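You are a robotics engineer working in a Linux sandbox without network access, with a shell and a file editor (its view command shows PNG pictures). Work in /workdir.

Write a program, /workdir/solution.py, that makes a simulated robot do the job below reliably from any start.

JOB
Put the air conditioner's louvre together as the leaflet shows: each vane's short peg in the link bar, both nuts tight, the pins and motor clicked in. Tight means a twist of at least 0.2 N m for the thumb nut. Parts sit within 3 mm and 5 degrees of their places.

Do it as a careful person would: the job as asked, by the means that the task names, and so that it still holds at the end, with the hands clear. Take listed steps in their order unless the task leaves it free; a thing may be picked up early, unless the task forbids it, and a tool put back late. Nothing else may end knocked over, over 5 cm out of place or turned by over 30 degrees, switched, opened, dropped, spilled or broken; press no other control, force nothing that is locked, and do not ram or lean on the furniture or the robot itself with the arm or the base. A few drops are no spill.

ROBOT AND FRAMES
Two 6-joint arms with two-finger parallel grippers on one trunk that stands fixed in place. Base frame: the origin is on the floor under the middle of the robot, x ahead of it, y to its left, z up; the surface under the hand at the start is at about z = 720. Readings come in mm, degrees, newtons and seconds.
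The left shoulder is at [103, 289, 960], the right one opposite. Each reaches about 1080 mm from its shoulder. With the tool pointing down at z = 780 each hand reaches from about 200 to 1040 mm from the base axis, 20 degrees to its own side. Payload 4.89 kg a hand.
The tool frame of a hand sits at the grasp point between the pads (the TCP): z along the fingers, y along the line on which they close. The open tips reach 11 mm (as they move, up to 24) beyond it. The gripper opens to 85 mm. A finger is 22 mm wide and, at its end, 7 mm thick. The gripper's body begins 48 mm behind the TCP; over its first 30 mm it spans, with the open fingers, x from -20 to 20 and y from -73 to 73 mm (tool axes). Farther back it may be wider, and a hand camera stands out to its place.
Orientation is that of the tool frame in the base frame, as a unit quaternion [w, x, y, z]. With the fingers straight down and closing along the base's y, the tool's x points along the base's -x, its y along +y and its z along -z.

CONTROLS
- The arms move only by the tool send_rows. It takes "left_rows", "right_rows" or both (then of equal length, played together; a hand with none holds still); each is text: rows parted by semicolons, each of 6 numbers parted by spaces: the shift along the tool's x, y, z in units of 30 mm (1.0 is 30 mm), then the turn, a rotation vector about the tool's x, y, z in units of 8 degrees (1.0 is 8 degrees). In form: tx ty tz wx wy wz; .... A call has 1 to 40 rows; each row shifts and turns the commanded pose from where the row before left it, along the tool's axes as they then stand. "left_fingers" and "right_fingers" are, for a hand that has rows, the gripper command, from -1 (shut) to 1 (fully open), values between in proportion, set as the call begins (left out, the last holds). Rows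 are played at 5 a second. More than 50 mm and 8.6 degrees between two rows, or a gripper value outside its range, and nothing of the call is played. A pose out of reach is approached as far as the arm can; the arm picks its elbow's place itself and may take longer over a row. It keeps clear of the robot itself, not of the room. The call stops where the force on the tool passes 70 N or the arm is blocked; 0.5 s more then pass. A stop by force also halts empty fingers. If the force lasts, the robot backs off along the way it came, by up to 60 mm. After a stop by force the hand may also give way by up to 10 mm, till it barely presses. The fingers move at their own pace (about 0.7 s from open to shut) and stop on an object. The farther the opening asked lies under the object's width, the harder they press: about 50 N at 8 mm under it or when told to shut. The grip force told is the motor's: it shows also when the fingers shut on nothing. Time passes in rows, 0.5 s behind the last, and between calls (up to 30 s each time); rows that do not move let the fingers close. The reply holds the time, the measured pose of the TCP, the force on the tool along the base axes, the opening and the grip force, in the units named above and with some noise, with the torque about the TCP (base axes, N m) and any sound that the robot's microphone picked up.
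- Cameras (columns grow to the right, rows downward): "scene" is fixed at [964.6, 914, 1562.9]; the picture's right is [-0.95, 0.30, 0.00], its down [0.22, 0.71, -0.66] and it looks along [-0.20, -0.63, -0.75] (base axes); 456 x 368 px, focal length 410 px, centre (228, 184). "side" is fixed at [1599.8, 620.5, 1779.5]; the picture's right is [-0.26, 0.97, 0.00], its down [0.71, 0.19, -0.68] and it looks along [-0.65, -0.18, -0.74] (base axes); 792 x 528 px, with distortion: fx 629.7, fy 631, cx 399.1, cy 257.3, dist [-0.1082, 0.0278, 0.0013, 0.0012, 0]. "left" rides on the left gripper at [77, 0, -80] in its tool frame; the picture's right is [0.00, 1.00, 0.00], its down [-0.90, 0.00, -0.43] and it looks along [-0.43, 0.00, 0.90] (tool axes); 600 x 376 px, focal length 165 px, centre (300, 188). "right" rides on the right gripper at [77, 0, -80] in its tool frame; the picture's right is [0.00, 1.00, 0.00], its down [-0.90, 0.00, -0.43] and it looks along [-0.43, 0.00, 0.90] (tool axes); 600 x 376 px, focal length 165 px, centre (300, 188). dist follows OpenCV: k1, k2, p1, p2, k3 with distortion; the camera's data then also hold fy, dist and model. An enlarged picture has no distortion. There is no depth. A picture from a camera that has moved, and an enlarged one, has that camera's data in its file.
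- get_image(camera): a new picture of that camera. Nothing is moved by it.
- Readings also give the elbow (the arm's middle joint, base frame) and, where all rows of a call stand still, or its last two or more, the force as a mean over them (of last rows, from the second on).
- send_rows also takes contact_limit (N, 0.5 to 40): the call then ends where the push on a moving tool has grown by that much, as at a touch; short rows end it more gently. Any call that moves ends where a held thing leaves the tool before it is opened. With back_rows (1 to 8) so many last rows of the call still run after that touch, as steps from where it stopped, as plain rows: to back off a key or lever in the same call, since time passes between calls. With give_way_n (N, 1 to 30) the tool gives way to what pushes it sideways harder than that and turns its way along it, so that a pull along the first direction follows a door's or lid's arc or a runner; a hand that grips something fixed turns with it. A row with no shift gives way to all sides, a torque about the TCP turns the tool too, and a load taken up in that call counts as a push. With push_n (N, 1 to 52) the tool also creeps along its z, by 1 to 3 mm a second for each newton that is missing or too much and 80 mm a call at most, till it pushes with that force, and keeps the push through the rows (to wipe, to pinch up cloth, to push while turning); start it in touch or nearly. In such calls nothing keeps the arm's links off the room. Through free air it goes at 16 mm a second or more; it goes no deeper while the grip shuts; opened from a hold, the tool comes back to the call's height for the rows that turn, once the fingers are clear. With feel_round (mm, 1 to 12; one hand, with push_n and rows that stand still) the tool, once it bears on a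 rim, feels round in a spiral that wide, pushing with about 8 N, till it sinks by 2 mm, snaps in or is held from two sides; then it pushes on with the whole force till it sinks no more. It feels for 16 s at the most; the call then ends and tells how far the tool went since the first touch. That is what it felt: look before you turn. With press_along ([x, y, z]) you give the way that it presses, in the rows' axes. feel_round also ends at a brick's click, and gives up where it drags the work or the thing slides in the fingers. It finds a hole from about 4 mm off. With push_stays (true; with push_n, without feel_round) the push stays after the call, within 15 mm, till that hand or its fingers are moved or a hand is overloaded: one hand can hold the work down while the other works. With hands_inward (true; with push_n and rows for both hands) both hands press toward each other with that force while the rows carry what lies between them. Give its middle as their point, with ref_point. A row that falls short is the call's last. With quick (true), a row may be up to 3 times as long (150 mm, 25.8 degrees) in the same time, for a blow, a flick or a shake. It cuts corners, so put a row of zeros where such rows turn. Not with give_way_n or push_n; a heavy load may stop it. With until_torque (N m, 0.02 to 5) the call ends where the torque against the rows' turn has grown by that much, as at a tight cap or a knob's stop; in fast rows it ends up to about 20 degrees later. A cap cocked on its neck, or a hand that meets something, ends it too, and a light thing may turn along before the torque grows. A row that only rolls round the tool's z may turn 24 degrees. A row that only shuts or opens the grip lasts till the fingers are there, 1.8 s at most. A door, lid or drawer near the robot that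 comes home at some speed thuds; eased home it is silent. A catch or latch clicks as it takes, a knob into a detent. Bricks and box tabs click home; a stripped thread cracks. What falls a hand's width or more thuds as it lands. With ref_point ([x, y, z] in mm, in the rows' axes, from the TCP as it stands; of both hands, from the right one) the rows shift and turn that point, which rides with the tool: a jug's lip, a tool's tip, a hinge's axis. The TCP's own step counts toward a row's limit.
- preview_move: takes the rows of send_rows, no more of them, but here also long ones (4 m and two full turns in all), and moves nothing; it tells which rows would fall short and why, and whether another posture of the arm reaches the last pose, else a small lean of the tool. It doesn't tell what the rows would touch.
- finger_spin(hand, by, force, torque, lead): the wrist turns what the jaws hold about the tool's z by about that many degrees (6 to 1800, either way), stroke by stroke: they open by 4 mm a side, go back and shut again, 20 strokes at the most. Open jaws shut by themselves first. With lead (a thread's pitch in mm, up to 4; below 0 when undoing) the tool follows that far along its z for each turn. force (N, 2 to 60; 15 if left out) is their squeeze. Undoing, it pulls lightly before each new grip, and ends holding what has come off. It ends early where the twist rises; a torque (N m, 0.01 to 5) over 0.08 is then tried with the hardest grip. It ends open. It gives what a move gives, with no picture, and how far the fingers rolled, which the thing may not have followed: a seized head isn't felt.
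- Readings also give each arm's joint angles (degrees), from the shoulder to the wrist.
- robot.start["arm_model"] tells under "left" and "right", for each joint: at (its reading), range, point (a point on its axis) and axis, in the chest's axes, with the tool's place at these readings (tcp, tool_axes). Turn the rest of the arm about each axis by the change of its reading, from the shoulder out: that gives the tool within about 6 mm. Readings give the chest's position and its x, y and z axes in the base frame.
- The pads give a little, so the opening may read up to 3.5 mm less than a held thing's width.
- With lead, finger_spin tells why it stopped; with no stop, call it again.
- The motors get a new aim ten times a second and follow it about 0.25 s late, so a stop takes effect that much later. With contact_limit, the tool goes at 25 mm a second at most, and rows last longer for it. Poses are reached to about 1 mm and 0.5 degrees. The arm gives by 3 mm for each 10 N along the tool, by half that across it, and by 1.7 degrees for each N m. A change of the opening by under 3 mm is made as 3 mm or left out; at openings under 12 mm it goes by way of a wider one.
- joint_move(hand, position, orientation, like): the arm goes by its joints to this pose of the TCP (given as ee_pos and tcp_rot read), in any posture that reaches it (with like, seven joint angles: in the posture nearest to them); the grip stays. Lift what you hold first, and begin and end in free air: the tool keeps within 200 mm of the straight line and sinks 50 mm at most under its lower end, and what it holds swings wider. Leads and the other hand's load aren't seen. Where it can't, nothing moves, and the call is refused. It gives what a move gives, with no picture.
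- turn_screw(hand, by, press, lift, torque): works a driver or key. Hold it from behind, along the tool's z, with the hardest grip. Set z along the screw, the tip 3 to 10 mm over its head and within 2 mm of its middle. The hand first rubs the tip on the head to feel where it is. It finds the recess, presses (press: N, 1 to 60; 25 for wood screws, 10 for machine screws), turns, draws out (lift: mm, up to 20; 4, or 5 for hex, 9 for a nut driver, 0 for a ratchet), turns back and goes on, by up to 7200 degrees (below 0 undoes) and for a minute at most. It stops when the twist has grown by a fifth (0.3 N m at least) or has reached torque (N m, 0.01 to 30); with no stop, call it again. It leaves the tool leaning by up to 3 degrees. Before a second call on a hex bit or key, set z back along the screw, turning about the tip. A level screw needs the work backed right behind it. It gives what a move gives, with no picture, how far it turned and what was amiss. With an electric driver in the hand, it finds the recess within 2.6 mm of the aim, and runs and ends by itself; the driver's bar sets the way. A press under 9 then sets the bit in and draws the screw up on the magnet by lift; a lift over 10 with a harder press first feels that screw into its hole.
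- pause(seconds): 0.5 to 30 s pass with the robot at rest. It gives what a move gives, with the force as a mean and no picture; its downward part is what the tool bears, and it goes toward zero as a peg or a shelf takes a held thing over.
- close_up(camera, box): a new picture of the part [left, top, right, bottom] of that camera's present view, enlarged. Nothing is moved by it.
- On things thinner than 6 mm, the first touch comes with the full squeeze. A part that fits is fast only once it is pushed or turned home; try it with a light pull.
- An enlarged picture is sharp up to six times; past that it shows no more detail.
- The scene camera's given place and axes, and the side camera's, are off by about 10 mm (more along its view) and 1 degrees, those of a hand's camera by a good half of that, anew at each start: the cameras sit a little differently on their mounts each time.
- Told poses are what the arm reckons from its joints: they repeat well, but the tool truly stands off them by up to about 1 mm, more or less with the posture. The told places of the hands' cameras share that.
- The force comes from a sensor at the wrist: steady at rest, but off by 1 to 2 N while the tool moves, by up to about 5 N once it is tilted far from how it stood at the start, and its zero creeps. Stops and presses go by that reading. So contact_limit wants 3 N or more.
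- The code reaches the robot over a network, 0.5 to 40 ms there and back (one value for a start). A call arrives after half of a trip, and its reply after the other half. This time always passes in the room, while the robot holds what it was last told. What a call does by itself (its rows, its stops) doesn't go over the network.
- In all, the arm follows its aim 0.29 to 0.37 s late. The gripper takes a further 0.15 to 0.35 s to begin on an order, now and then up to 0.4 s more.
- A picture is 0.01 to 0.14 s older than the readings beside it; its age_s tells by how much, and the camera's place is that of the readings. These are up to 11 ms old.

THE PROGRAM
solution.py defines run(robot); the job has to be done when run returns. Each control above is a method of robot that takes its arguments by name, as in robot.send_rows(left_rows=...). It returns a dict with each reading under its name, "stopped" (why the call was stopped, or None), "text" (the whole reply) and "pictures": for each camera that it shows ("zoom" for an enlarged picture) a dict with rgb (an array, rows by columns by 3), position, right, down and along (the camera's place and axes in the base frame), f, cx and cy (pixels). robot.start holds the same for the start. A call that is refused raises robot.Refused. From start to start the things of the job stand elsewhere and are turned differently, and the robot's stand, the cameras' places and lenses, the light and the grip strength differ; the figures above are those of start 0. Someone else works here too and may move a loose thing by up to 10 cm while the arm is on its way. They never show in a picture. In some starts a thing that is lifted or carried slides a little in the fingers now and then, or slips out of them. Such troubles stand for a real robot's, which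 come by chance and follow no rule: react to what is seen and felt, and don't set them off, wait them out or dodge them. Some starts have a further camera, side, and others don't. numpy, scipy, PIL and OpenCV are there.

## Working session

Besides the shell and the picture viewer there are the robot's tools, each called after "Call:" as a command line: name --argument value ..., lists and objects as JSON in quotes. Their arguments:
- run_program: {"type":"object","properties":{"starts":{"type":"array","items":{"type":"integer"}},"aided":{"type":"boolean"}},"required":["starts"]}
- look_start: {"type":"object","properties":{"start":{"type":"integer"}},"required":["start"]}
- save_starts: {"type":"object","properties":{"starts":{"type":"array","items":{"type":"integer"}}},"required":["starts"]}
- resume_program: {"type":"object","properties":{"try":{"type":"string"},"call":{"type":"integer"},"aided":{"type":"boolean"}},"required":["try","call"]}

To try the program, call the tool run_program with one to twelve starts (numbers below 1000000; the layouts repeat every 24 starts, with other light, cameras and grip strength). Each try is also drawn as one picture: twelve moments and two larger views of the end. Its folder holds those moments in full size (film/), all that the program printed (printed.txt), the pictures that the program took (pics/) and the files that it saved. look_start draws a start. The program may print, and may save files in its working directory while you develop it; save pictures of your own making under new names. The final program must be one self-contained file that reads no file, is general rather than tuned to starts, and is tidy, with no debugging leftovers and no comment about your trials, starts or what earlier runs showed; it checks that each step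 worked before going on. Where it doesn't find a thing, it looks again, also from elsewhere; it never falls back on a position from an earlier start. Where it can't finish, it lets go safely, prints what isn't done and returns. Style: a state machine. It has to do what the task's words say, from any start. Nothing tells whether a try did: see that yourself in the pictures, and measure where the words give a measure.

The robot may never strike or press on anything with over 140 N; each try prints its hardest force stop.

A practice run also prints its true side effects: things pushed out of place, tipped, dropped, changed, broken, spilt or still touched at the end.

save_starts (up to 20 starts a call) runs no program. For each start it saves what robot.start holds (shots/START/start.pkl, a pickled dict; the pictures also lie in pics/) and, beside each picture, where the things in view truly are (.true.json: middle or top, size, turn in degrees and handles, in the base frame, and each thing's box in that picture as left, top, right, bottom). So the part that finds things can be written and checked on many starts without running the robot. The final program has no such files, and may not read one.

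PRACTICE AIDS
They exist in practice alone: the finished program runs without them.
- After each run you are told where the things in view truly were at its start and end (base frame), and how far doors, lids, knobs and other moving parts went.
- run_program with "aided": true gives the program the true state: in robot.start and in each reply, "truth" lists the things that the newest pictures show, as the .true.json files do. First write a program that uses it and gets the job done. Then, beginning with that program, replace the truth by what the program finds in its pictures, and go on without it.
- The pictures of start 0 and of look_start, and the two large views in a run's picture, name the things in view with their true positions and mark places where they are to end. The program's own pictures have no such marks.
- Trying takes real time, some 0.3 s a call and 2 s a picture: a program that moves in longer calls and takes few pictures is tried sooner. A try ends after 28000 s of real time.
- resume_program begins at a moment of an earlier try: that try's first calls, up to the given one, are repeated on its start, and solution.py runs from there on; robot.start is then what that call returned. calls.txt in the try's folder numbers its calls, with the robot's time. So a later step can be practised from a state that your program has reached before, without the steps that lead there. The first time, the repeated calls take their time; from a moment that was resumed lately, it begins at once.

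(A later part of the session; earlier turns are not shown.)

```bash
cd /workdir && ls && wc -l src/*.py dev/*.py && cat build.sh && cat src/00_header.py src/10_geometry.py src/20_shape.py src/25_models.py
```

```text
build.sh
dev
f.py
m.py
montage.py
pics
runs
shots
solution.py
src
start0
v
    23 src/00_header.py
    92 src/10_geometry.py
   158 src/20_shape.py
   175 src/25_models.py
   156 src/30_view.py
   154 src/35_search.py
   242 src/40_arm.py
   125 src/45_grasps.py
    27 src/50_planning.py
   160 src/55_cell.py
   125 src/60_plans.py
   143 src/65_skills.py
    78 dev/base.py
    30 dev/cal1.py
    51 dev/cal2.py
    29 dev/cal3.py
    60 dev/cal4.py
    35 dev/cal5.py
    43 dev/d1.py
    43 dev/d2.py
    16 dev/e1.py
    12 dev/e10.py
    16 dev/e2.py
    22 dev/e3.py
    25 dev/e4.py
    28 dev/e5.py
    28 dev/e6.py
    27 dev/e7.py
    16 dev/e8.py
    40 dev/e9.py
   144 dev/lib0.py
    29 dev/lib1.py
    51 dev/lib2.py
    22 dev/mock.py
    26 dev/r1.py
    19 dev/s1.py
    18 dev/s2.py
    21 dev/t1.py
    12 dev/t2.py
     7 dev/truth.py
     9 dev/v1.py
    36 dev/v2.py
    20 dev/world.py
  2593 total
#!/bin/bash
cd /workdir; cat src/*.py "$@" > solution.py; python3 -c "import ast;ast.parse(open('solution.py').read())"
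"""Puts the air conditioner's louvre together as its leaflet shows.

Every part is found and measured by fitting its edge model to pictures of the hand cameras.
A part that lies on its side is passed from hand to hand until the fitting hand holds it upright.
Lengths are in mm, angles in degrees and forces in N unless a name says otherwise.
"""

import functools
import itertools

import cv2
import numpy as np
from scipy.spatial.transform import Rotation

TABLE = 720.0                           # height of the table top
FAINT_EDGE, CLEAR_EDGE = 0.008, 0.04    # relative change of brightness over a pixel
DIRECTIONS = 12                         # edge directions told apart in a coarse search
ROW_SHIFT, ROW_TURN = 45.0, 8.0         # the longest row that is sent
TOUCH = 4.0                             # the push that counts as a touch


class Setback(Exception):
    """A step did not work as planned, so the robot has to look again."""


# ---------------------------------------------------------------- geometry

EX, EY, EZ = np.eye(3)


def unit(v):
    v = np.asarray(v, float)
    return v / np.maximum(np.linalg.norm(v, axis=-1, keepdims=True), 1e-12)


def turn(axis, degrees):
    return Rotation.from_rotvec(unit(axis) * np.radians(degrees)).as_matrix()


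def heading(degrees):
    return np.array([np.cos(np.radians(degrees)), np.sin(np.radians(degrees)), 0.0])


def bearing(v):
    return float(np.degrees(np.arctan2(v[1], v[0])))


def angle_between(a, b):
    return float(np.degrees(np.arccos(np.clip(unit(a) @ unit(b), -1, 1))))


def axes_from(z, y):
    """The rotation whose z axis is z and whose y axis is as near to y as can be."""
    z = unit(z)
    x = np.cross(y, z)
    if np.linalg.norm(x) < 1e-6:
        x = np.cross(np.roll(z, 1) + EX, z)
    x = unit(x)
    return np.column_stack([x, np.cross(z, x), z])


def evenly(rows, most):
    return rows[np.linspace(0, len(rows) - 1, min(len(rows), most)).astype(int)]


def grid(*steps):
    return np.array(list(itertools.product(*steps)), float)


class Pose:
    """A rigid transform: position p in mm and rotation matrix R."""

    def __init__(self, p=(0, 0, 0), R=None):
        self.p = np.array(p, float)
        self.R = np.eye(3) if R is None else np.array(R, float)

    x = property(lambda self: self.R[:, 0])
    y = property(lambda self: self.R[:, 1])
    z = property(lambda self: self.R[:, 2])

    def __matmul__(self, other):
        return Pose(self(other.p), self.R @ other.R)

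    def __call__(self, points):
        return np.asarray(points, float) @ self.R.T + self.p

    def local(self, points):
        return (np.asarray(points, float) - self.p) @ self.R

    def inverse(self):
        return Pose(-self.p @ self.R, self.R.T)

    def shifted(self, by):
        return Pose(self.p + by, self.R)

    def nudged(self, twist):
        """Shifted and turned along its own axes (mm, radians)."""
        return self @ Pose(twist[:3], Rotation.from_rotvec(twist[3:]).as_matrix())

    def twist_to(self, other):
        step = self.inverse() @ other
        return np.r_[step.p, Rotation.from_matrix(step.R).as_rotvec()]

    def gap_to(self, other):
        """Distance in mm and angle in degrees."""
        twist = self.twist_to(other)
        return np.linalg.norm(twist[:3]), np.degrees(np.linalg.norm(twist[3:]))

    def toward(self, other, share):
        return self.nudged(self.twist_to(other) * share)


def pointing_down(position, camera_bearing):
    """A tool pose with the fingers straight down and the camera toward that bearing."""
    return Pose(position, axes_from(-EZ, heading(camera_bearing - 90)))


# ---------------------------------------------------------------- shapes

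def spread(a, b, step):
    """Shares from 0 to 1 that sample the way from a to b about every step."""
    count = max(1, int(round(np.linalg.norm(np.subtract(b, a)) / step)))
    return (np.arange(count) + 0.5) / count


class Shape:
    """A rigid thing as edges that a camera can see and as solids that hide and obstruct.

    An edge sample has a place, a direction, the normals of its two faces and a shade:
    the direction toward its darker side where that is known, else zero."""

    def __init__(self, grain=6.0):
        self.grain = grain                  # the least spacing of the balls that fill it
        self.edges = np.zeros((0, 5, 3))
        self.rounds = np.zeros((0, 6))      # centre x, y, z, radius, slope, side
        self.boxes = np.zeros((0, 2, 3))    # middle, half size
        self.rods = np.zeros((0, 5))        # middle x, y, z, radius, half length

    def add_edges(self, *columns):
        columns = np.broadcast_arrays(*(np.asarray(c, float) for c in columns))
        self.edges = np.concatenate([self.edges, np.stack(columns, 1)])

    def line(self, a, b, face, other_face, step, shade=(0, 0, 0)):
        a, b = np.array(a, float), np.array(b, float)
        places = a + np.outer(spread(a, b, step), b - a)
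        self.add_edges(places, unit(b - a), face, other_face, shade)

    def ring(self, centre, radius, up, count=24, hole=False):
        """The rim of a flat face that looks along up * z, or of a hole in that face."""
        angles = (np.arange(count) + 0.5) * 2 * np.pi / count
        out = np.column_stack([np.cos(angles), np.sin(angles), 0 * angles])
        self.add_edges(np.add(centre, radius * out), np.cross(EZ, out), up * EZ,
                       up * EZ if hole else out, -out * hole)

    def solid(self, low, high):
        low, high = np.array(low, float), np.array(high, float)
        self.boxes = np.concatenate([self.boxes, [[(low + high) / 2, (high - low) / 2]]])

    def block(self, low, high, step, bottom=True):
        self.solid(low, high)
        ends = np.array([low, high], float)
        for along in range(3):
            i, j = (along + 1) % 3, (along + 2) % 3
            for side_i, side_j in itertools.product((0, 1), repeat=2):
                a, b = ends.copy()
                a[i] = b[i] = ends[side_i, i]
                a[j] = b[j] = ends[side_j, j]
                if bottom or b[2] > ends[0, 2]:
                    self.line(a, b, np.eye(3)[i] * (2 * side_i - 1), np.eye(3)[j] * (2 * side_j - 1), step)

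    def lathe(self, profile, step, at=(0, 0), solid=True):
        """A turned surface round the z axis through at; the profile is pairs of z and radius."""
        for (z0, r0), (z1, r1) in zip(profile, profile[1:]):
            for share, side in itertools.product(spread([z0, r0], [z1, r1], step), (-1, 1)):
                row = [*at, z0 + share * (z1 - z0), r0 + share * (r1 - r0), (r1 - r0) / (z1 - z0), side]
                self.rounds = np.vstack([self.rounds, row])
            if solid:
                self.rods = np.vstack([self.rods, [*at, (z0 + z1) / 2, min(r0, r1), abs(z1 - z0) / 2]])

    def outline(self, eye):
        """Places, directions and shades of all samples, and which of them face the eye."""
        places, directions, face, other_face, shades = self.edges.transpose(1, 0, 2)
        sight = unit(eye - places)
        facing = np.maximum((sight * face).sum(1), (sight * other_face).sum(1)) > 0.08
        centres, (radii, slopes, sides) = self.rounds[:, :3], self.rounds[:, 3:].T
        to_eye = eye - centres
        cosine = (radii + slopes * to_eye[:, 2]) / np.maximum(np.hypot(to_eye[:, 0], to_eye[:, 1]), 1e-6)
        angles = np.arctan2(to_eye[:, 1], to_eye[:, 0]) + sides * np.arccos(np.clip(cosine, -1, 1))
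        out = np.column_stack([np.cos(angles), np.sin(angles), 0 * angles])
        return (np.vstack([places, centres + radii[:, None] * out]),
                np.vstack([directions, unit(EZ + slopes[:, None] * out)]),
                np.vstack([shades, 0 * out]),
                np.r_[facing, np.abs(cosine) < 0.95])

    def visible_outline(self, eye):
        """The samples that the eye sees: places, the directions across them, and their shades (-1, 0, 1)."""
        places, directions, shades, seen = self.outline(eye)
        across = np.cross(directions, unit(places - eye))
        seen &= np.linalg.norm(across, axis=1) > 0.15
        seen[seen] = ~self.hides(eye, places[seen], -0.25)
        across = unit(across[seen])
        return places[seen], across, np.sign((across * shades[seen]).sum(1))

    def hides(self, eye, points, swell):
        """Which points lie behind the solids, when these are grown by swell mm."""
        rays = points - eye
        housing = 35 / np.linalg.norm(rays, axis=1, keepdims=True)      # the camera's own housing hides nothing
        rays = np.where(np.abs(rays) < 1e-9, 1e-9, rays)[:, None]
        middle, half = self.boxes[:, 0] - eye, np.maximum(self.boxes[:, 1] + swell, 0)
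        a, b = (middle - half) / rays, (middle + half) / rays
        enter, leave = np.minimum(a, b).max(2), np.maximum(a, b).min(2)
        hidden = (np.maximum(enter, housing) < np.minimum(leave, 1)).any(1)
        middle, radii, half = self.rods[:, :3] - eye, self.rods[:, 3] + swell, self.rods[:, 4] + swell
        a, b = (middle[:, 2] - half) / rays[..., 2], (middle[:, 2] + half) / rays[..., 2]
        flat = (rays[..., :2] ** 2).sum(2)
        nearest = (rays[..., :2] * middle[:, :2]).sum(2) / flat
        chord = np.sqrt(np.maximum(nearest ** 2 - ((middle[:, :2] ** 2).sum(1) - radii ** 2) / flat, 0))
        enter = np.maximum(np.minimum(a, b), nearest - chord)
        leave = np.minimum(np.maximum(a, b), nearest + chord)
        return hidden | (np.maximum(enter, housing) < np.minimum(leave, 1)).any(1)

    def distance(self, points):
        """Signed distance from each point to the nearest solid."""
        points = points[:, None]
        in_box = np.abs(points - self.boxes[:, 0]) - self.boxes[:, 1]
        to_rod = points - self.rods[:, :3]
        in_rod = np.stack([np.hypot(to_rod[..., 0], to_rod[..., 1]), np.abs(to_rod[..., 2])], 2) - self.rods[:, 3:]
        each = [np.linalg.norm(np.maximum(d, 0), axis=2) + np.minimum(d.max(2), 0) for d in (in_box, in_rod)]
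        return np.hstack(each).min(1)

    def balls(self):
        """Balls that fill the solids: rows of centre and radius."""
        solids = [(*box, np.inf) for box in self.boxes] + [(rod[:3], rod[[3, 3, 4]], rod[3]) for rod in self.rods]
        balls = []
        for middle, half, rim in solids:
            radius = half.min()
            counts = np.ceil((half - radius) / max(0.8 * radius, self.grain) - 0.05).astype(int)
            offsets = grid(*(np.linspace(-h, h, n + 1) if n else [0] for h, n in zip(half - radius, counts)))
            offsets[:, :2] *= np.minimum(1, (rim - radius) / (np.hypot(*offsets[:, :2].T) + 1e-9))[:, None]
            balls += [[*(middle + offset), radius] for offset in offsets]
        return np.array(balls)

    def bounds(self):
        """Centre and radius of a ball round the whole shape."""
        centres, radii = self.balls[:, :3], self.balls[:, 3]
        centre = (centres.min(0) + centres.max(0)) / 2
        return centre, (np.linalg.norm(centres - centre, axis=1) + 1.8 * radii).max()


def placed(balls, pose):
    return np.column_stack([pose(balls[:, :3]), balls[:, 3]])


def gap_between(balls, others):
    distances = np.linalg.norm(balls[:, None, :3] - others[:, :3], axis=2)
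    return (distances - balls[:, 3:] - others[:, 3]).min()


def gap_to_shapes(balls, shapes, enough=50.0):
    """The least gap between the balls and the pairs of shape and pose, counted up to enough."""
    gap = enough
    for shape, pose in shapes:
        centre, radius = shape.bounds
        near = balls[np.linalg.norm(balls[:, :3] - pose(centre), axis=1) - balls[:, 3] - radius < gap]
        if len(near):
            gap = min(gap, (shape.distance(pose.local(near[:, :3])) - near[:, 3]).min())
    return gap


def height_over_table(balls):
    return (balls[:, 2] - balls[:, 3]).min() - TABLE


# ---------------------------------------------------------------- the parts

HOLES = 34.0 * np.arange(-3, 4)     # along the frame, from left to right as seen from its front
STUDS = (-137.0, 137.0)
BASE_HEIGHT, POST_HEIGHT, STUD_TOP, RAIL_THICKNESS = 24.0, 124.0, 146.0, 10.0
CHANNEL, CHANNEL_DEPTH = 18.0, 8.0
BLADE = (-14.6, 24.1)               # the vane's edges, from its axis toward the short peg
SHANK = 19.0
TRAY_LENGTH, TRAY_WIDTH = 330.0, 249.0


def frame_shape():
    """Origin in the middle hole of the base; y points to the channel at the back."""
    frame = Shape()
    frame.block([-150, -42, -BASE_HEIGHT], [150, 42, 0], 10, bottom=False)
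    for x in HOLES:
        frame.ring([x, 0, 0], 3.65, 1, 12, hole=True)
    for side in (-1, 1):
        y, x = CHANNEL + 7 * side, STUDS[1] * side
        frame.line([-116, y, 0], [116, y, 0], EZ, EZ, 8, -side * EY)
        frame.line([116 * side, CHANNEL - 7, 0], [116 * side, CHANNEL + 7, 0], EZ, EZ, 2.5, -side * EX)
        frame.block([x - 8.8, -17.4, 0], [x + 8.8, 17.4, POST_HEIGHT - 0.5], 8, bottom=False)
        frame.lathe([(POST_HEIGHT, 2.95), (STUD_TOP - 1, 2.95)], 2, (x, 0))
        frame.ring([x, 0, STUD_TOP], 2.0, 1, 8)
    return frame


def link_shape():
    """Origin in the middle hole of the top face."""
    link = Shape()
    link.block([-113, -6, -6], [113, 6, 0], 4)
    for x in HOLES:
        link.ring([x, 0, 0], 3.3, 1, 12, hole=True)
    for x in (-17, 17):
        link.block([x - 3.8, -5.8, 0], [x + 3.8, 5.8, 17.5], 3, bottom=False)
    return link


def rail_shape():
    """Origin under the middle hole."""
    rail = Shape(grain=10)
    rail.block([-148, -17, 0], [148, 17, RAIL_THICKNESS], 6)
    for x in (*HOLES, *STUDS):
        rail.ring([x, 0, RAIL_THICKNESS], 3.4 if x in STUDS else 2.8, 1, 12, hole=True)
    return rail


def vane_shape():
    """Origin under the lower hub; y points to the short peg."""
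    vane = Shape(grain=10)
    vane.lathe([(-16, 2.0), (-13.7, 3.4), (0, 3.4)], 1.5)
    vane.lathe([(0, 7.45), (4.1, 7.45)], 1.5)
    vane.lathe([(4.1, 7.45), (11.7, 3.2)], 2.5)
    vane.lathe([(103.2, 3.6), (109.3, 7.45)], 2.5)
    vane.lathe([(109.3, 7.45), (122, 7.45)], 1.5)
    vane.lathe([(-7, 1.1), (-4.9, 2.45), (1.8, 2.45)], 1.2, (0, CHANNEL))
    vane.ring([0, 0, -16], 2.0, -1, 6)
    vane.ring([0, 0, 0], 7.45, -1, 16)
    vane.ring([0, 0, 122], 7.45, 1, 20)
    vane.solid([-0.3, BLADE[0], 1.8], [0.3, BLADE[1], 111])
    vane.solid([-1.8, BLADE[0] + 7, 4], [1.8, BLADE[1] - 7, 109])
    for y in BLADE:
        vane.line([0, y, 1.8], [0, y, 111], EX, -EX, 5)
        vane.line([0, y, 111], [0, 8 * np.sign(y), 111], EX, -EX, 1.5)
    vane.line([0, BLADE[0], 1.8], [0, -8, 1.8], EX, -EX, 1.5)
    vane.line([0, 8, 1.8], [0, 15, 1.8], EX, -EX, 1.5)
    return vane


def pin_shape(radius, height, disc=0):
    """A pin, or the motor with the dark disc on its back. Origin under the head."""
    pin = Shape(grain=3)
    pin.lathe([(-SHANK, 1.2), (2.5 - SHANK, 2.9), (0, 2.9)], 1.2)
    pin.lathe([(0, radius), (height, radius)], 1.2)
    pin.ring([0, 0, -SHANK], 1.2, -1, 6)
    pin.ring([0, 0, 0], radius, -1)
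    pin.ring([0, 0, height - 0.2], radius - 0.4, 1)
    if disc:
        pin.ring([0, 0, height], disc, 1, 16, hole=True)
    return pin


def nut_shape():
    """Origin under the boss."""
    nut = Shape(grain=3)
    nut.lathe([(0, 7.9), (8, 7.9)], 1.2)
    nut.lathe([(8, 13.7), (20, 13.7)], 1.2)
    for z, radius, up in ((0, 7.9, -1), (8, 13.4, -1), (20, 13.4, 1)):
        nut.ring([0, 0, z], radius, up, 32)
    nut.ring([0, 0, 0], 3.3, -1, 10, hole=True)
    nut.ring([0, 0, 20], 3.3, 1, 10, hole=True)
    return nut


def tray_shape(sockets, radius, height, rests=()):
    """Origin on the table under the middle."""
    tray, half = Shape(grain=20), np.array([TRAY_LENGTH, TRAY_WIDTH, 0]) / 2
    tray.solid(-half, half + 4 * EZ)
    for side, (across, along) in itertools.product((-1, 1), ((EX, EY), (EY, EX))):
        middle, run = half * across * side, half * along
        ends = np.array([middle - run, middle + run - 3 * side * across + 10 * EZ])
        tray.solid(ends.min(0), ends.max(0))
        for inset in (0, 3):
            top = middle + 10 * EZ - inset * side * across
            tray.line(top - run + 20 * along, top + run - 20 * along, EZ, EZ, 20)
    for x, y in sockets:
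        tray.lathe([(4, radius), (height, radius)], 10, (x, y))
        tray.ring([x, y, height], radius, 1, 8)
        tray.ring([x, y, height], radius * 0.46, 1, 8, hole=True)
    for x in rests:
        tray.block([x - 2, 2, 4], [x + 2, 116, 16], 30, bottom=False)
    return tray


def rod_shape(low, high, radius):
    rod = Shape()
    rod.lathe([(low, radius), (high, radius)], 5)
    return rod


class Way:
    """A way for a thing to lie: its rotation, and the turn about the vertical after which it looks alike.

    The paint, a range of warmth (red against blue) and one of brightness, covers the patch or else all of it."""

    def __init__(self, rotation, period, paint, patch=None):
        self.rotation, self.period, self.paint, self.patch = rotation, period, paint, patch


class Kind:
    """What things of one kind have in common.

    The wobble lists the rolls, pitches and yaws by which a thing may be off one of its ways to lie."""

    def __init__(self, name, shape, ways, wobble, count=1, loose=True):
        self.name, self.shape, self.ways, self.count, self.loose = name, shape, ways, count, loose
        self.wobble = grid(*wobble)


class Thing:
    """A thing on the table, and how well the pictures bore its pose out."""

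    def __init__(self, kind, pose, support=1.0):
        self.kind, self.pose, self.support = kind, pose, support

    middle = property(lambda self: self.pose(self.kind.shape.bounds[0]))
    body = property(lambda self: (self.kind.shape, self.pose))


def tilted(tilts, paint, patch=None):
    return [Way(turn(EY, tilt), 360 if tilt % 180 else 1, paint, patch) for tilt in tilts]


BLUE, ORANGE, GOLD = ((-1, -0.17), (0, 255)), ((0.42, 1), (0, 255)), ((0.36, 1), (0, 255))
WHITE, GREY = ((-0.15, 0.15), (125, 255)), ((-0.15, 0.16), (0, 255))
SLATE, BLACK = ((-0.16, 0.13), (0, 105)), ((-0.16, 0.13), (0, 66))

YAWING = ([0], [0], np.arange(-2, 2.1, 0.8))
ROCKING, PITCHING = ([0], (-4, 0, 4), (-1, 1)), ([0], (-15, 0, 15), [0])

FRAME = Kind("frame", frame_shape(), [Way(np.eye(3), 360, WHITE)], YAWING, loose=False)
PARTS_TRAY = Kind("parts tray", tray_shape([*grid((-24, 31, 86), (-33.5, -86.3)), (-74, -58.4)], 7.45, 24, (-74.5, 74.5)),
                  [Way(np.eye(3), 360, GREY)], YAWING, loose=False)
VANE_TRAY = Kind("vane tray", tray_shape([*grid([56.3], (-82, -27.3, 27.3, 82)), *grid([-43.3], (-54.7, 0, 54.7))], 8.7, 21),
                 [Way(np.eye(3), 360, GREY)], YAWING, loose=False)
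LINK = Kind("link bar", link_shape(), [Way(np.eye(3), 180, ORANGE), Way(turn(EX, 90), 360, ORANGE)], ROCKING)
VANE = Kind("vane", vane_shape(), tilted((90, -90), SLATE), ((-15, 0, 15), (-8, 0, 8), [0]), 7)
RAIL = Kind("top rail", rail_shape(), [Way(np.eye(3), 180, WHITE)], ROCKING)
NUT = Kind("thumb nut", nut_shape(), tilted((0, 45, 90, 135, 180), BLACK), PITCHING, 2)
PIN = Kind("pin", pin_shape(7.0, 12.0), tilted((0, 60, 90, 120, 180), BLUE), PITCHING, 6)
MOTOR = Kind("motor", pin_shape(14.0, 19.0, 5.5), tilted((0,), BLACK, rod_shape(17, 19, 5.5))
             + tilted((60, 90, 120, 180), GOLD, rod_shape(-SHANK, 0, 3)), PITCHING)
FIXTURES, PARTS = (FRAME, PARTS_TRAY, VANE_TRAY), (LINK, VANE, RAIL, NUT, PIN, MOTOR)
```

```bash
cd /workdir && cat src/30_view.py src/35_search.py
```

```text
# ---------------------------------------------------------------- pictures and edge fitting

class View:
    """A picture with its pinhole camera; the camera's axes are right, down and along."""

    def __init__(self, picture, camera, tool=None, screens=()):
        self.rgb = picture["rgb"]
        self.camera, self.tool = camera, tool
        self.f = picture["f"]
        self.centre = np.array([picture["cx"], picture["cy"]]) - 0.5
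        self.screens = list(screens)        # (shape, pose) of what may stand in the way
        self.smooth = cv2.GaussianBlur(np.float32(self.rgb), (0, 0), 0.7)
        self.valid = np.pad(np.ones(np.subtract(self.rgb.shape[:2], 8), bool), 4)
        self.maps = {}

    def project(self, points):
        seen = self.camera.local(points)
        return self.centre + self.f * seen[..., :2] / np.maximum(seen[..., 2:], 1e-3)

    def rays(self, pixels):
        flat = (np.asarray(pixels, float) - self.centre) / self.f
        return np.concatenate([flat, np.ones_like(flat[..., :1])], -1) @ self.camera.R.T

    def on_level(self, pixels, z):
        rays = self.rays(pixels)
        return self.camera.p + rays * (z - self.camera.p[2]) / np.minimum(rays[..., 2:], -1e-3)

    def shows(self, points, owner=(None, None)):
        """Which points are in the picture and not screened; the body that owns them does not count as a screen."""
        pixels = self.project(points)
        seen = np.all((pixels > 3) & (pixels < np.subtract(self.rgb.shape[1::-1], 4)), axis=1)
        rays = unit(points - self.camera.p)
        for shape, pose in self.screens:
            centre, radius = shape.bounds
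            centre = pose(centre) - self.camera.p
            behind = seen & (centre @ centre - np.maximum(rays @ centre, 0) ** 2 < radius ** 2)
            if behind.any() and not (shape is owner[0] and np.linalg.norm(pose.p - owner[1].p) < 15):
                seen[behind] = ~shape.hides(pose.local(self.camera.p), pose.local(points[behind]), 0.6)
        return seen

    def outline(self, shape, pose):
        """The shape's visible outline as far as this picture shows it, in the base frame."""
        places, across, shades = shape.visible_outline(pose.local(self.camera.p))
        seen = self.shows(pose(places), (shape, pose))
        return pose(places[seen]), across[seen] @ pose.R.T, shades[seen]

    def contrast_across(self, places, across, shades, reach):
        """Edge strength on a line across each sample, a pixel a step, and the mm that a step stands for."""
        pixels = self.project(places)
        normals = unit((across @ self.camera.R)[:, :2])
        per_pixel = 1 / ((self.project(places + across * 0.01) - pixels) * normals).sum(1) * 0.01
        half = int(np.clip(np.ceil(reach / np.median(per_pixel)), 2, 60))
        line = pixels[:, None] + np.arange(-half - 2, half + 3)[:, None] * normals[:, None]
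        along = normals[:, None, ::-1] * [1, -1]
        colours = sum(cv2.remap(self.smooth, (line + side * along).astype(np.float32), None, cv2.INTER_LINEAR,
                                borderMode=cv2.BORDER_REPLICATE) for side in (-1.2, 0, 1.2)) / 3
        slopes = (colours[:, 2:] - colours[:, :-2]) / 2
        strength = np.sqrt((slopes ** 2).mean(2)) / (colours.mean((1, 2))[:, None] + 25)
        strength[shades[:, None] * slopes.sum(2) > 0] = 0
        return strength, per_pixel

    def match(self, shape, pose, reach):
        """For each visible sample the edge that it most likely belongs to, within reach mm.

        Rows hold the place, the direction across, the offset along it in mm, the mm a pixel
        and how clear the edge is (0 to 1)."""
        places, across, shades = self.outline(shape, pose)
        if len(places) == 0:
            return np.zeros((0, 9))
        strength, per_pixel = self.contrast_across(places, across, shades, reach)
        before, peak, after = strength[:, :-2], strength[:, 1:-1], strength[:, 2:]
        half = peak.shape[1] // 2
        steps = np.arange(-half, half + 1)
        appeal = np.sqrt(peak) * ((peak >= before) & (peak > after)) * np.exp(-(steps / half) ** 2)
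        rows, best = np.arange(len(places)), appeal.argmax(1)
        before, peak, after = before[rows, best], peak[rows, best], after[rows, best]
        fraction = np.clip((after - before) / np.maximum(4 * peak - 2 * (before + after), 1e-9), -0.5, 0.5)
        clear = np.clip((peak - FAINT_EDGE) / (CLEAR_EDGE - FAINT_EDGE), 0, 1) * (appeal[rows, best] > 0)
        return np.column_stack([places, across, (steps[best] + fraction) * per_pixel, per_pixel, clear])

    def edge_maps(self, tolerance):
        """For each of the directions, how clear an edge across it is within tolerance pixels (0 to 255)."""
        if tolerance in self.maps:
            return self.maps[tolerance]
        du, dv = (cv2.Sobel(self.smooth, cv2.CV_32F, *order, scale=1 / 8) for order in ((1, 0), (0, 1)))
        light = (cv2.blur(self.smooth.mean(2), (7, 7)) + 25) ** 2
        uu, uv, vv = ((a * b).mean(2) / light for a, b in ((du, du), (du, dv), (dv, dv)))
        disc = cv2.getStructuringElement(cv2.MORPH_ELLIPSE, (2 * tolerance + 1,) * 2)
        maps = []
        for angle in np.arange(DIRECTIONS) * 2 * np.pi / DIRECTIONS:
            excess = (uu - vv) * np.float32(np.cos(angle)) + 2 * uv * np.float32(np.sin(angle)) - 0.6 * (uu + vv)
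            clear = np.clip((np.sqrt(np.maximum(excess / 0.4, 0)) - FAINT_EDGE) / CLEAR_EDGE, 0, 1) * self.valid
            maps.append(cv2.blur(cv2.dilate(np.uint8(255 * clear), disc), (tolerance + 1 | 1,) * 2))
        return self.maps.setdefault(tolerance, np.array(maps))

    def layers(self, across):
        """Which of the edge maps belongs to each of these directions."""
        normals = across @ self.camera.R
        return np.round(np.arctan2(normals[:, 1], normals[:, 0]) / np.pi * DIRECTIONS).astype(int) % DIRECTIONS

    def sample(self, maps, layers, places, shifts):
        """The mean of the maps at the places, for each shift of them."""
        seen = (self.camera.local(places) + (shifts @ self.camera.R)[:, None]).astype(np.float32)
        u, v = (np.clip(self.centre[i] + 0.5 + self.f * seen[..., i] / seen[..., 2], 0, maps.shape[2 - i] - 1)
                .astype(np.int32) for i in (0, 1))
        return maps[layers, v, u].mean(1) / 255

    def agreement(self, shape, pose, shifts, tolerance):
        """How well the shape's edges lie on the picture's (0 to 1), for each shift of the pose."""
        places, across, _ = self.outline(shape, pose)
        if len(places) < 12:
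            return np.zeros(len(shifts))
        return self.sample(self.edge_maps(tolerance), self.layers(evenly(across, 90)), evenly(places, 90), shifts)


def twist_slopes(matches, pose):
    """How far each matched sample moves across its edge for a twist of the pose."""
    places, across = pose.local(matches[:, :3]), matches[:, 3:6] @ pose.R
    return np.hstack([across, np.cross(places, across)])


def robust_step(slopes, matches, reach, pull, stiffness):
    """Least squares that disregards stray matches and is drawn toward pull; gives step and information."""
    offsets, per_pixel, clear = matches[:, 6:].T
    step = np.zeros(slopes.shape[1])
    for tolerance in (1.0, 0.6, 0.4, 0.3):
        scale = np.maximum(reach * tolerance, per_pixel * 0.8)
        weights = clear / (1 + ((offsets - slopes @ step) / scale) ** 2) ** 2 / (per_pixel ** 2 + 0.04)
        information = slopes.T @ (slopes * weights[:, None]) + stiffness
        step = np.linalg.solve(information, slopes.T @ (weights * offsets) + stiffness @ pull)
    return step, information


def support(matches, tolerance=0.35):
    """The share of the samples that have an edge right where they are."""
    if len(matches) < 12:
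        return 0.0
    offsets, per_pixel, clear = matches[:, 6:].T
    return float(np.mean(np.sqrt(clear) * (np.abs(offsets) < tolerance + 0.8 * per_pixel)))


def fit(shape, start, views, reaches, slack, anchor=None):
    """The pose near start at which the shape's edges lie on those of the views, and its support.

    The slack tells how far start may be off: mm along and degrees about its own axes, or those of the anchor."""
    link = (anchor or start).inverse() @ start
    transfer = np.block([[link.R, np.cross(link.p, link.R.T).T], [np.zeros((3, 3)), link.R]])
    stiffness = transfer.T @ np.diag(1 / np.r_[slack[:3], np.radians(slack[3:])] ** 2) @ transfer
    pose = start
    for reach in reaches:
        matches = np.vstack([view.match(shape, pose, reach) for view in views])
        step, _ = robust_step(twist_slopes(matches, pose), matches, reach, pose.twist_to(start), stiffness)
        pose = pose.nudged(step)
    return pose, support(np.vstack([view.match(shape, pose, 0.5) for view in views]))


# ---------------------------------------------------------------- finding things on the table

PLAN_LEVEL = TABLE + 16
LOOSE, STANDING = (8, 8, 8, 15, 15, 15), (10, 10, 0.02, 0.05, 0.05, 5)       # how far a pose may be off
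DOUBTFUL, SURE = 0.45, 0.7      # shares of a thing's outline that the pictures bear out


def plan_view(views, middle, size, pixel, level=PLAN_LEVEL):
    """The views drawn as one picture from straight above, true to scale at that level; pixel is in mm."""
    height, (columns, rows) = 1e4, (np.array(size) / pixel).astype(int)
    camera = Pose([*middle[:2], level + height], np.diag([1.0, -1.0, -1.0]))
    plan = dict(rgb=np.zeros((rows, columns, 3), np.uint8), f=height / pixel, cx=columns / 2, cy=rows / 2)
    places = View(plan, camera).on_level(np.mgrid[:rows, :columns][::-1].transpose(1, 2, 0), level)
    nearest, source = np.full((rows, columns), np.inf), np.zeros((rows, columns), np.uint8)
    for number, view in enumerate(views, 1):
        coarse = places[::4, ::4]
        shown = view.shows(coarse.reshape(-1, 3)).reshape(coarse.shape[:2]).astype(np.uint8)
        shown = cv2.resize(cv2.erode(shown, np.ones((3, 3))), (columns, rows), interpolation=cv2.INTER_NEAREST)
        distance = np.where(shown, np.linalg.norm(places - view.camera.p, axis=2), np.inf)
        shrink = pixel * view.f / (view.camera.p[2] - level)
        rgb = cv2.GaussianBlur(view.rgb, (0, 0), max(0.35 * shrink, 0.1))
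        better = distance < nearest
        plan["rgb"][better] = cv2.remap(rgb, view.project(places).astype(np.float32), None, cv2.INTER_CUBIC)[better]
        nearest[better], source[better] = distance[better], number
    plan = View(plan, camera)
    plan.valid &= (source > 0) & (cv2.morphologyEx(source, cv2.MORPH_GRADIENT, np.ones((7, 7))) == 0)
    return plan


def paint_map(colours, paint):
    """How well each of the colours fits that paint (0 to 1)."""
    red, green, blue = np.moveaxis(colours, -1, 0)
    measures = ((red - blue) / (red + blue + 20), 0.05), ((red + green + blue) / 3, 25)
    return np.prod([np.clip(np.minimum(measure - low, high - measure) / soft + 0.7, 0, 1)
                    for (measure, soft), (low, high) in zip(measures, paint)], axis=0)


@functools.lru_cache(None)
def template(kind, way):
    """A thing that lies that way, as seen from above and from the middle of its paint.

    Gives its pose, its edge samples, the directions across them, places on the paint and places just beside it."""
    patch = way.patch or kind.shape
    centre, radius = patch.bounds
    pose = Pose(-way.rotation @ centre, way.rotation)
    eye, steps = pose.local(1e4 * EZ), np.linspace(-radius - 5, radius + 5, 90)
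    places = grid(steps, steps, [0])
    on, near, beside = (patch.hides(eye, pose.local(places - 2 * radius * EZ), swell) for swell in (-0.8, 2, 5))
    samples, across, _ = kind.shape.visible_outline(eye)
    pose = pose.shifted(-np.median(pose(samples)[:, 2]) * EZ)
    return (pose, evenly(pose(samples), 90), evenly(across @ pose.R.T, 90),
            evenly(places[on], 23), evenly(places[beside & ~near], 23))


def likely_poses(kind, plan, most):
    """The poses at which the plan looks most like a thing of that kind."""
    centre, radius = kind.shape.bounds
    pixel = (plan.camera.p[2] - PLAN_LEVEL) / plan.f
    tolerance = int(np.ceil((0.8 + radius / 70) / pixel))
    margin = int((radius + 25) / pixel)
    edges = [np.int16(layer) - cv2.blur(layer, (int(20 / pixel),) * 2) for layer in plan.edge_maps(tolerance)]
    paints = list({way.paint for way in kind.ways})
    maps = np.pad(edges + [np.int16(255 * paint_map(plan.smooth, paint) * plan.valid) for paint in paints],
                  ((0, 0), (margin,) * 2, (margin,) * 2))
    strides = np.array([1, maps.shape[2], maps[0].size])

    def mean_at(seeds, places, layers):
        offsets = np.round(places[:, :2] * [1, -1] / pixel) @ strides[:2] + layers * strides[2]
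        return maps.take(offsets.astype(int)[:, None] + seeds).sum(0, dtype=np.int16) / (255 * len(places))

    found = []
    for way in kind.ways:
        paint = DIRECTIONS + paints.index(way.paint)
        seeds = np.argwhere(cv2.blur(maps[paint], (3, 3))[::tolerance, ::tolerance] > 100) @ strides[1::-1] * tolerance
        for yaw in np.arange(0, way.period, np.degrees(1.5 * tolerance * pixel / radius)):
            turned = Pose(R=turn(EZ, yaw))
            pose, *places = template(kind, way)
            samples, across, on, beside = map(turned, places)
            layers = plan.layers(across)
            hopeful = seeds[mean_at(seeds, on[::3], paint) > 0.45]
            hopeful = hopeful[mean_at(hopeful, samples[::7], layers[::7]) > 0.05]
            scores = (mean_at(hopeful, samples, layers) * mean_at(hopeful, on, paint)
                      * (1 - 0.6 * mean_at(hopeful, beside, paint)))
            found += [(scores[i], hopeful[i], turned, pose) for i in np.argsort(-scores)[:4 * most] if scores[i] > 0.03]
    poses = []
    for score, seed, turned, pose in sorted(found, key=lambda entry: -entry[0])[:100 * most]:
        pose = turned.shifted(plan.on_level(np.array(divmod(seed, strides[1])[::-1]) - margin, PLAN_LEVEL)) @ pose
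        near = [other for other in poses if np.linalg.norm((pose(centre) - other(centre))[:2]) < 8 + 0.2 * radius]
        if len(near) < 4 and all(np.trace(pose.R.T @ other.R) < 2.7 for other in near):
            poses.append(pose)
            if len(poses) == most:
                break
    return poses


def settle(kind, rough, views):
    """The thing that the views show at about that pose in the plan; its height and tilt are still unknown."""
    shape = kind.shape
    middle, radius = rough(shape.bounds[0]), shape.bounds[1]
    views = [view for view in views if view.shows(rough(evenly(shape.balls[:, :3], 20))).any()]
    if not views:
        return Thing(kind, rough, 0.0)
    sight = min(([*middle[:2], PLAN_LEVEL] - view.camera.p for view in views), key=np.linalg.norm)
    rises = np.arange(0, 27 if kind.loose else 1, 2.0) - height_over_table(placed(shape.balls, rough))
    aside = np.arange(-1, 2) * (0.5 + radius / 80) if kind.loose else np.arange(-9, 10, 1.5)
    shifts = (np.outer(rises, sight / sight[2])[:, None] + grid(aside, aside, [0])).reshape(-1, 3)
    axes = axes_from(EZ, np.cross(EZ, rough.z if abs(rough.z[2]) < 0.9 else rough.x))
    options = []
    for tip in Rotation.from_rotvec(kind.wobble @ axes.T, degrees=True).as_matrix():
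        pose = Pose(middle + tip @ (rough.p - middle), tip @ rough.R)
        scores = sum(view.agreement(shape, pose, shifts, 2) for view in views)
        options.append((scores.max(), pose.shifted(shifts[scores.argmax()])))
    return refit(kind, max(options, key=lambda option: option[0])[1], views)


def painted(kind, pose, views):
    """How well the views show the thing's paint where it should be (0 to 1)."""
    way = max(kind.ways, key=lambda way: way.rotation[2] @ pose.R[2])
    places = pose(evenly((way.patch or kind.shape).balls[:, :3], 40))
    pixels = [np.round(view.project(places[view.shows(places, (kind.shape, pose))])).astype(int) for view in views]
    colours = np.vstack([view.smooth[spots[:, 1], spots[:, 0]] for view, spots in zip(views, pixels)])
    return float(np.mean(paint_map(colours, way.paint))) if len(colours) else 0.0


def refit(kind, rough, views):
    """The thing that the views show within a few mm of that pose."""
    reaches = np.array([1.5, 1.2, 1, 0.8, 0.6, 0.5, 0.4]) * (1 + min(kind.shape.bounds[1], 100) / 70)
    pose, edges = fit(kind.shape, rough, views, reaches, LOOSE if kind.loose else STANDING)
    on_table = -6 < height_over_table(placed(kind.shape.balls, pose)) < 45
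    return Thing(kind, pose, edges * min(1.0, 0.3 + painted(kind, pose, views)) * on_table)


def overlap(thing, other):
    """The share of the thing that lies in the other one, or over it."""
    shape, pose = other.body
    below = thing.pose(evenly(thing.kind.shape.balls[:, :3], 40)) - 40 * EZ
    return shape.hides(pose.local(below.mean(0) + 1e4 * EZ), pose.local(below), 2.0).mean()


def distinct(guesses):
    """The guesses that are borne out and are not another reading of a surer one; the surest first."""
    things = []
    for thing in sorted(guesses, key=lambda thing: -thing.support):
        rivals = [other for other in things if 0.4 < other.kind.shape.bounds[1] / thing.kind.shape.bounds[1] < 2.5]
        if thing.support > DOUBTFUL and all(overlap(thing, other) < 0.6 for other in rivals):
            things.append(thing)
    return things


def guesses(kinds, plan, views):
    """What the pictures may show; kinds maps each kind to the number of poses that are tried for it."""
    return [settle(kind, pose, views) for kind, most in kinds.items() for pose in likely_poses(kind, plan, most)]
```

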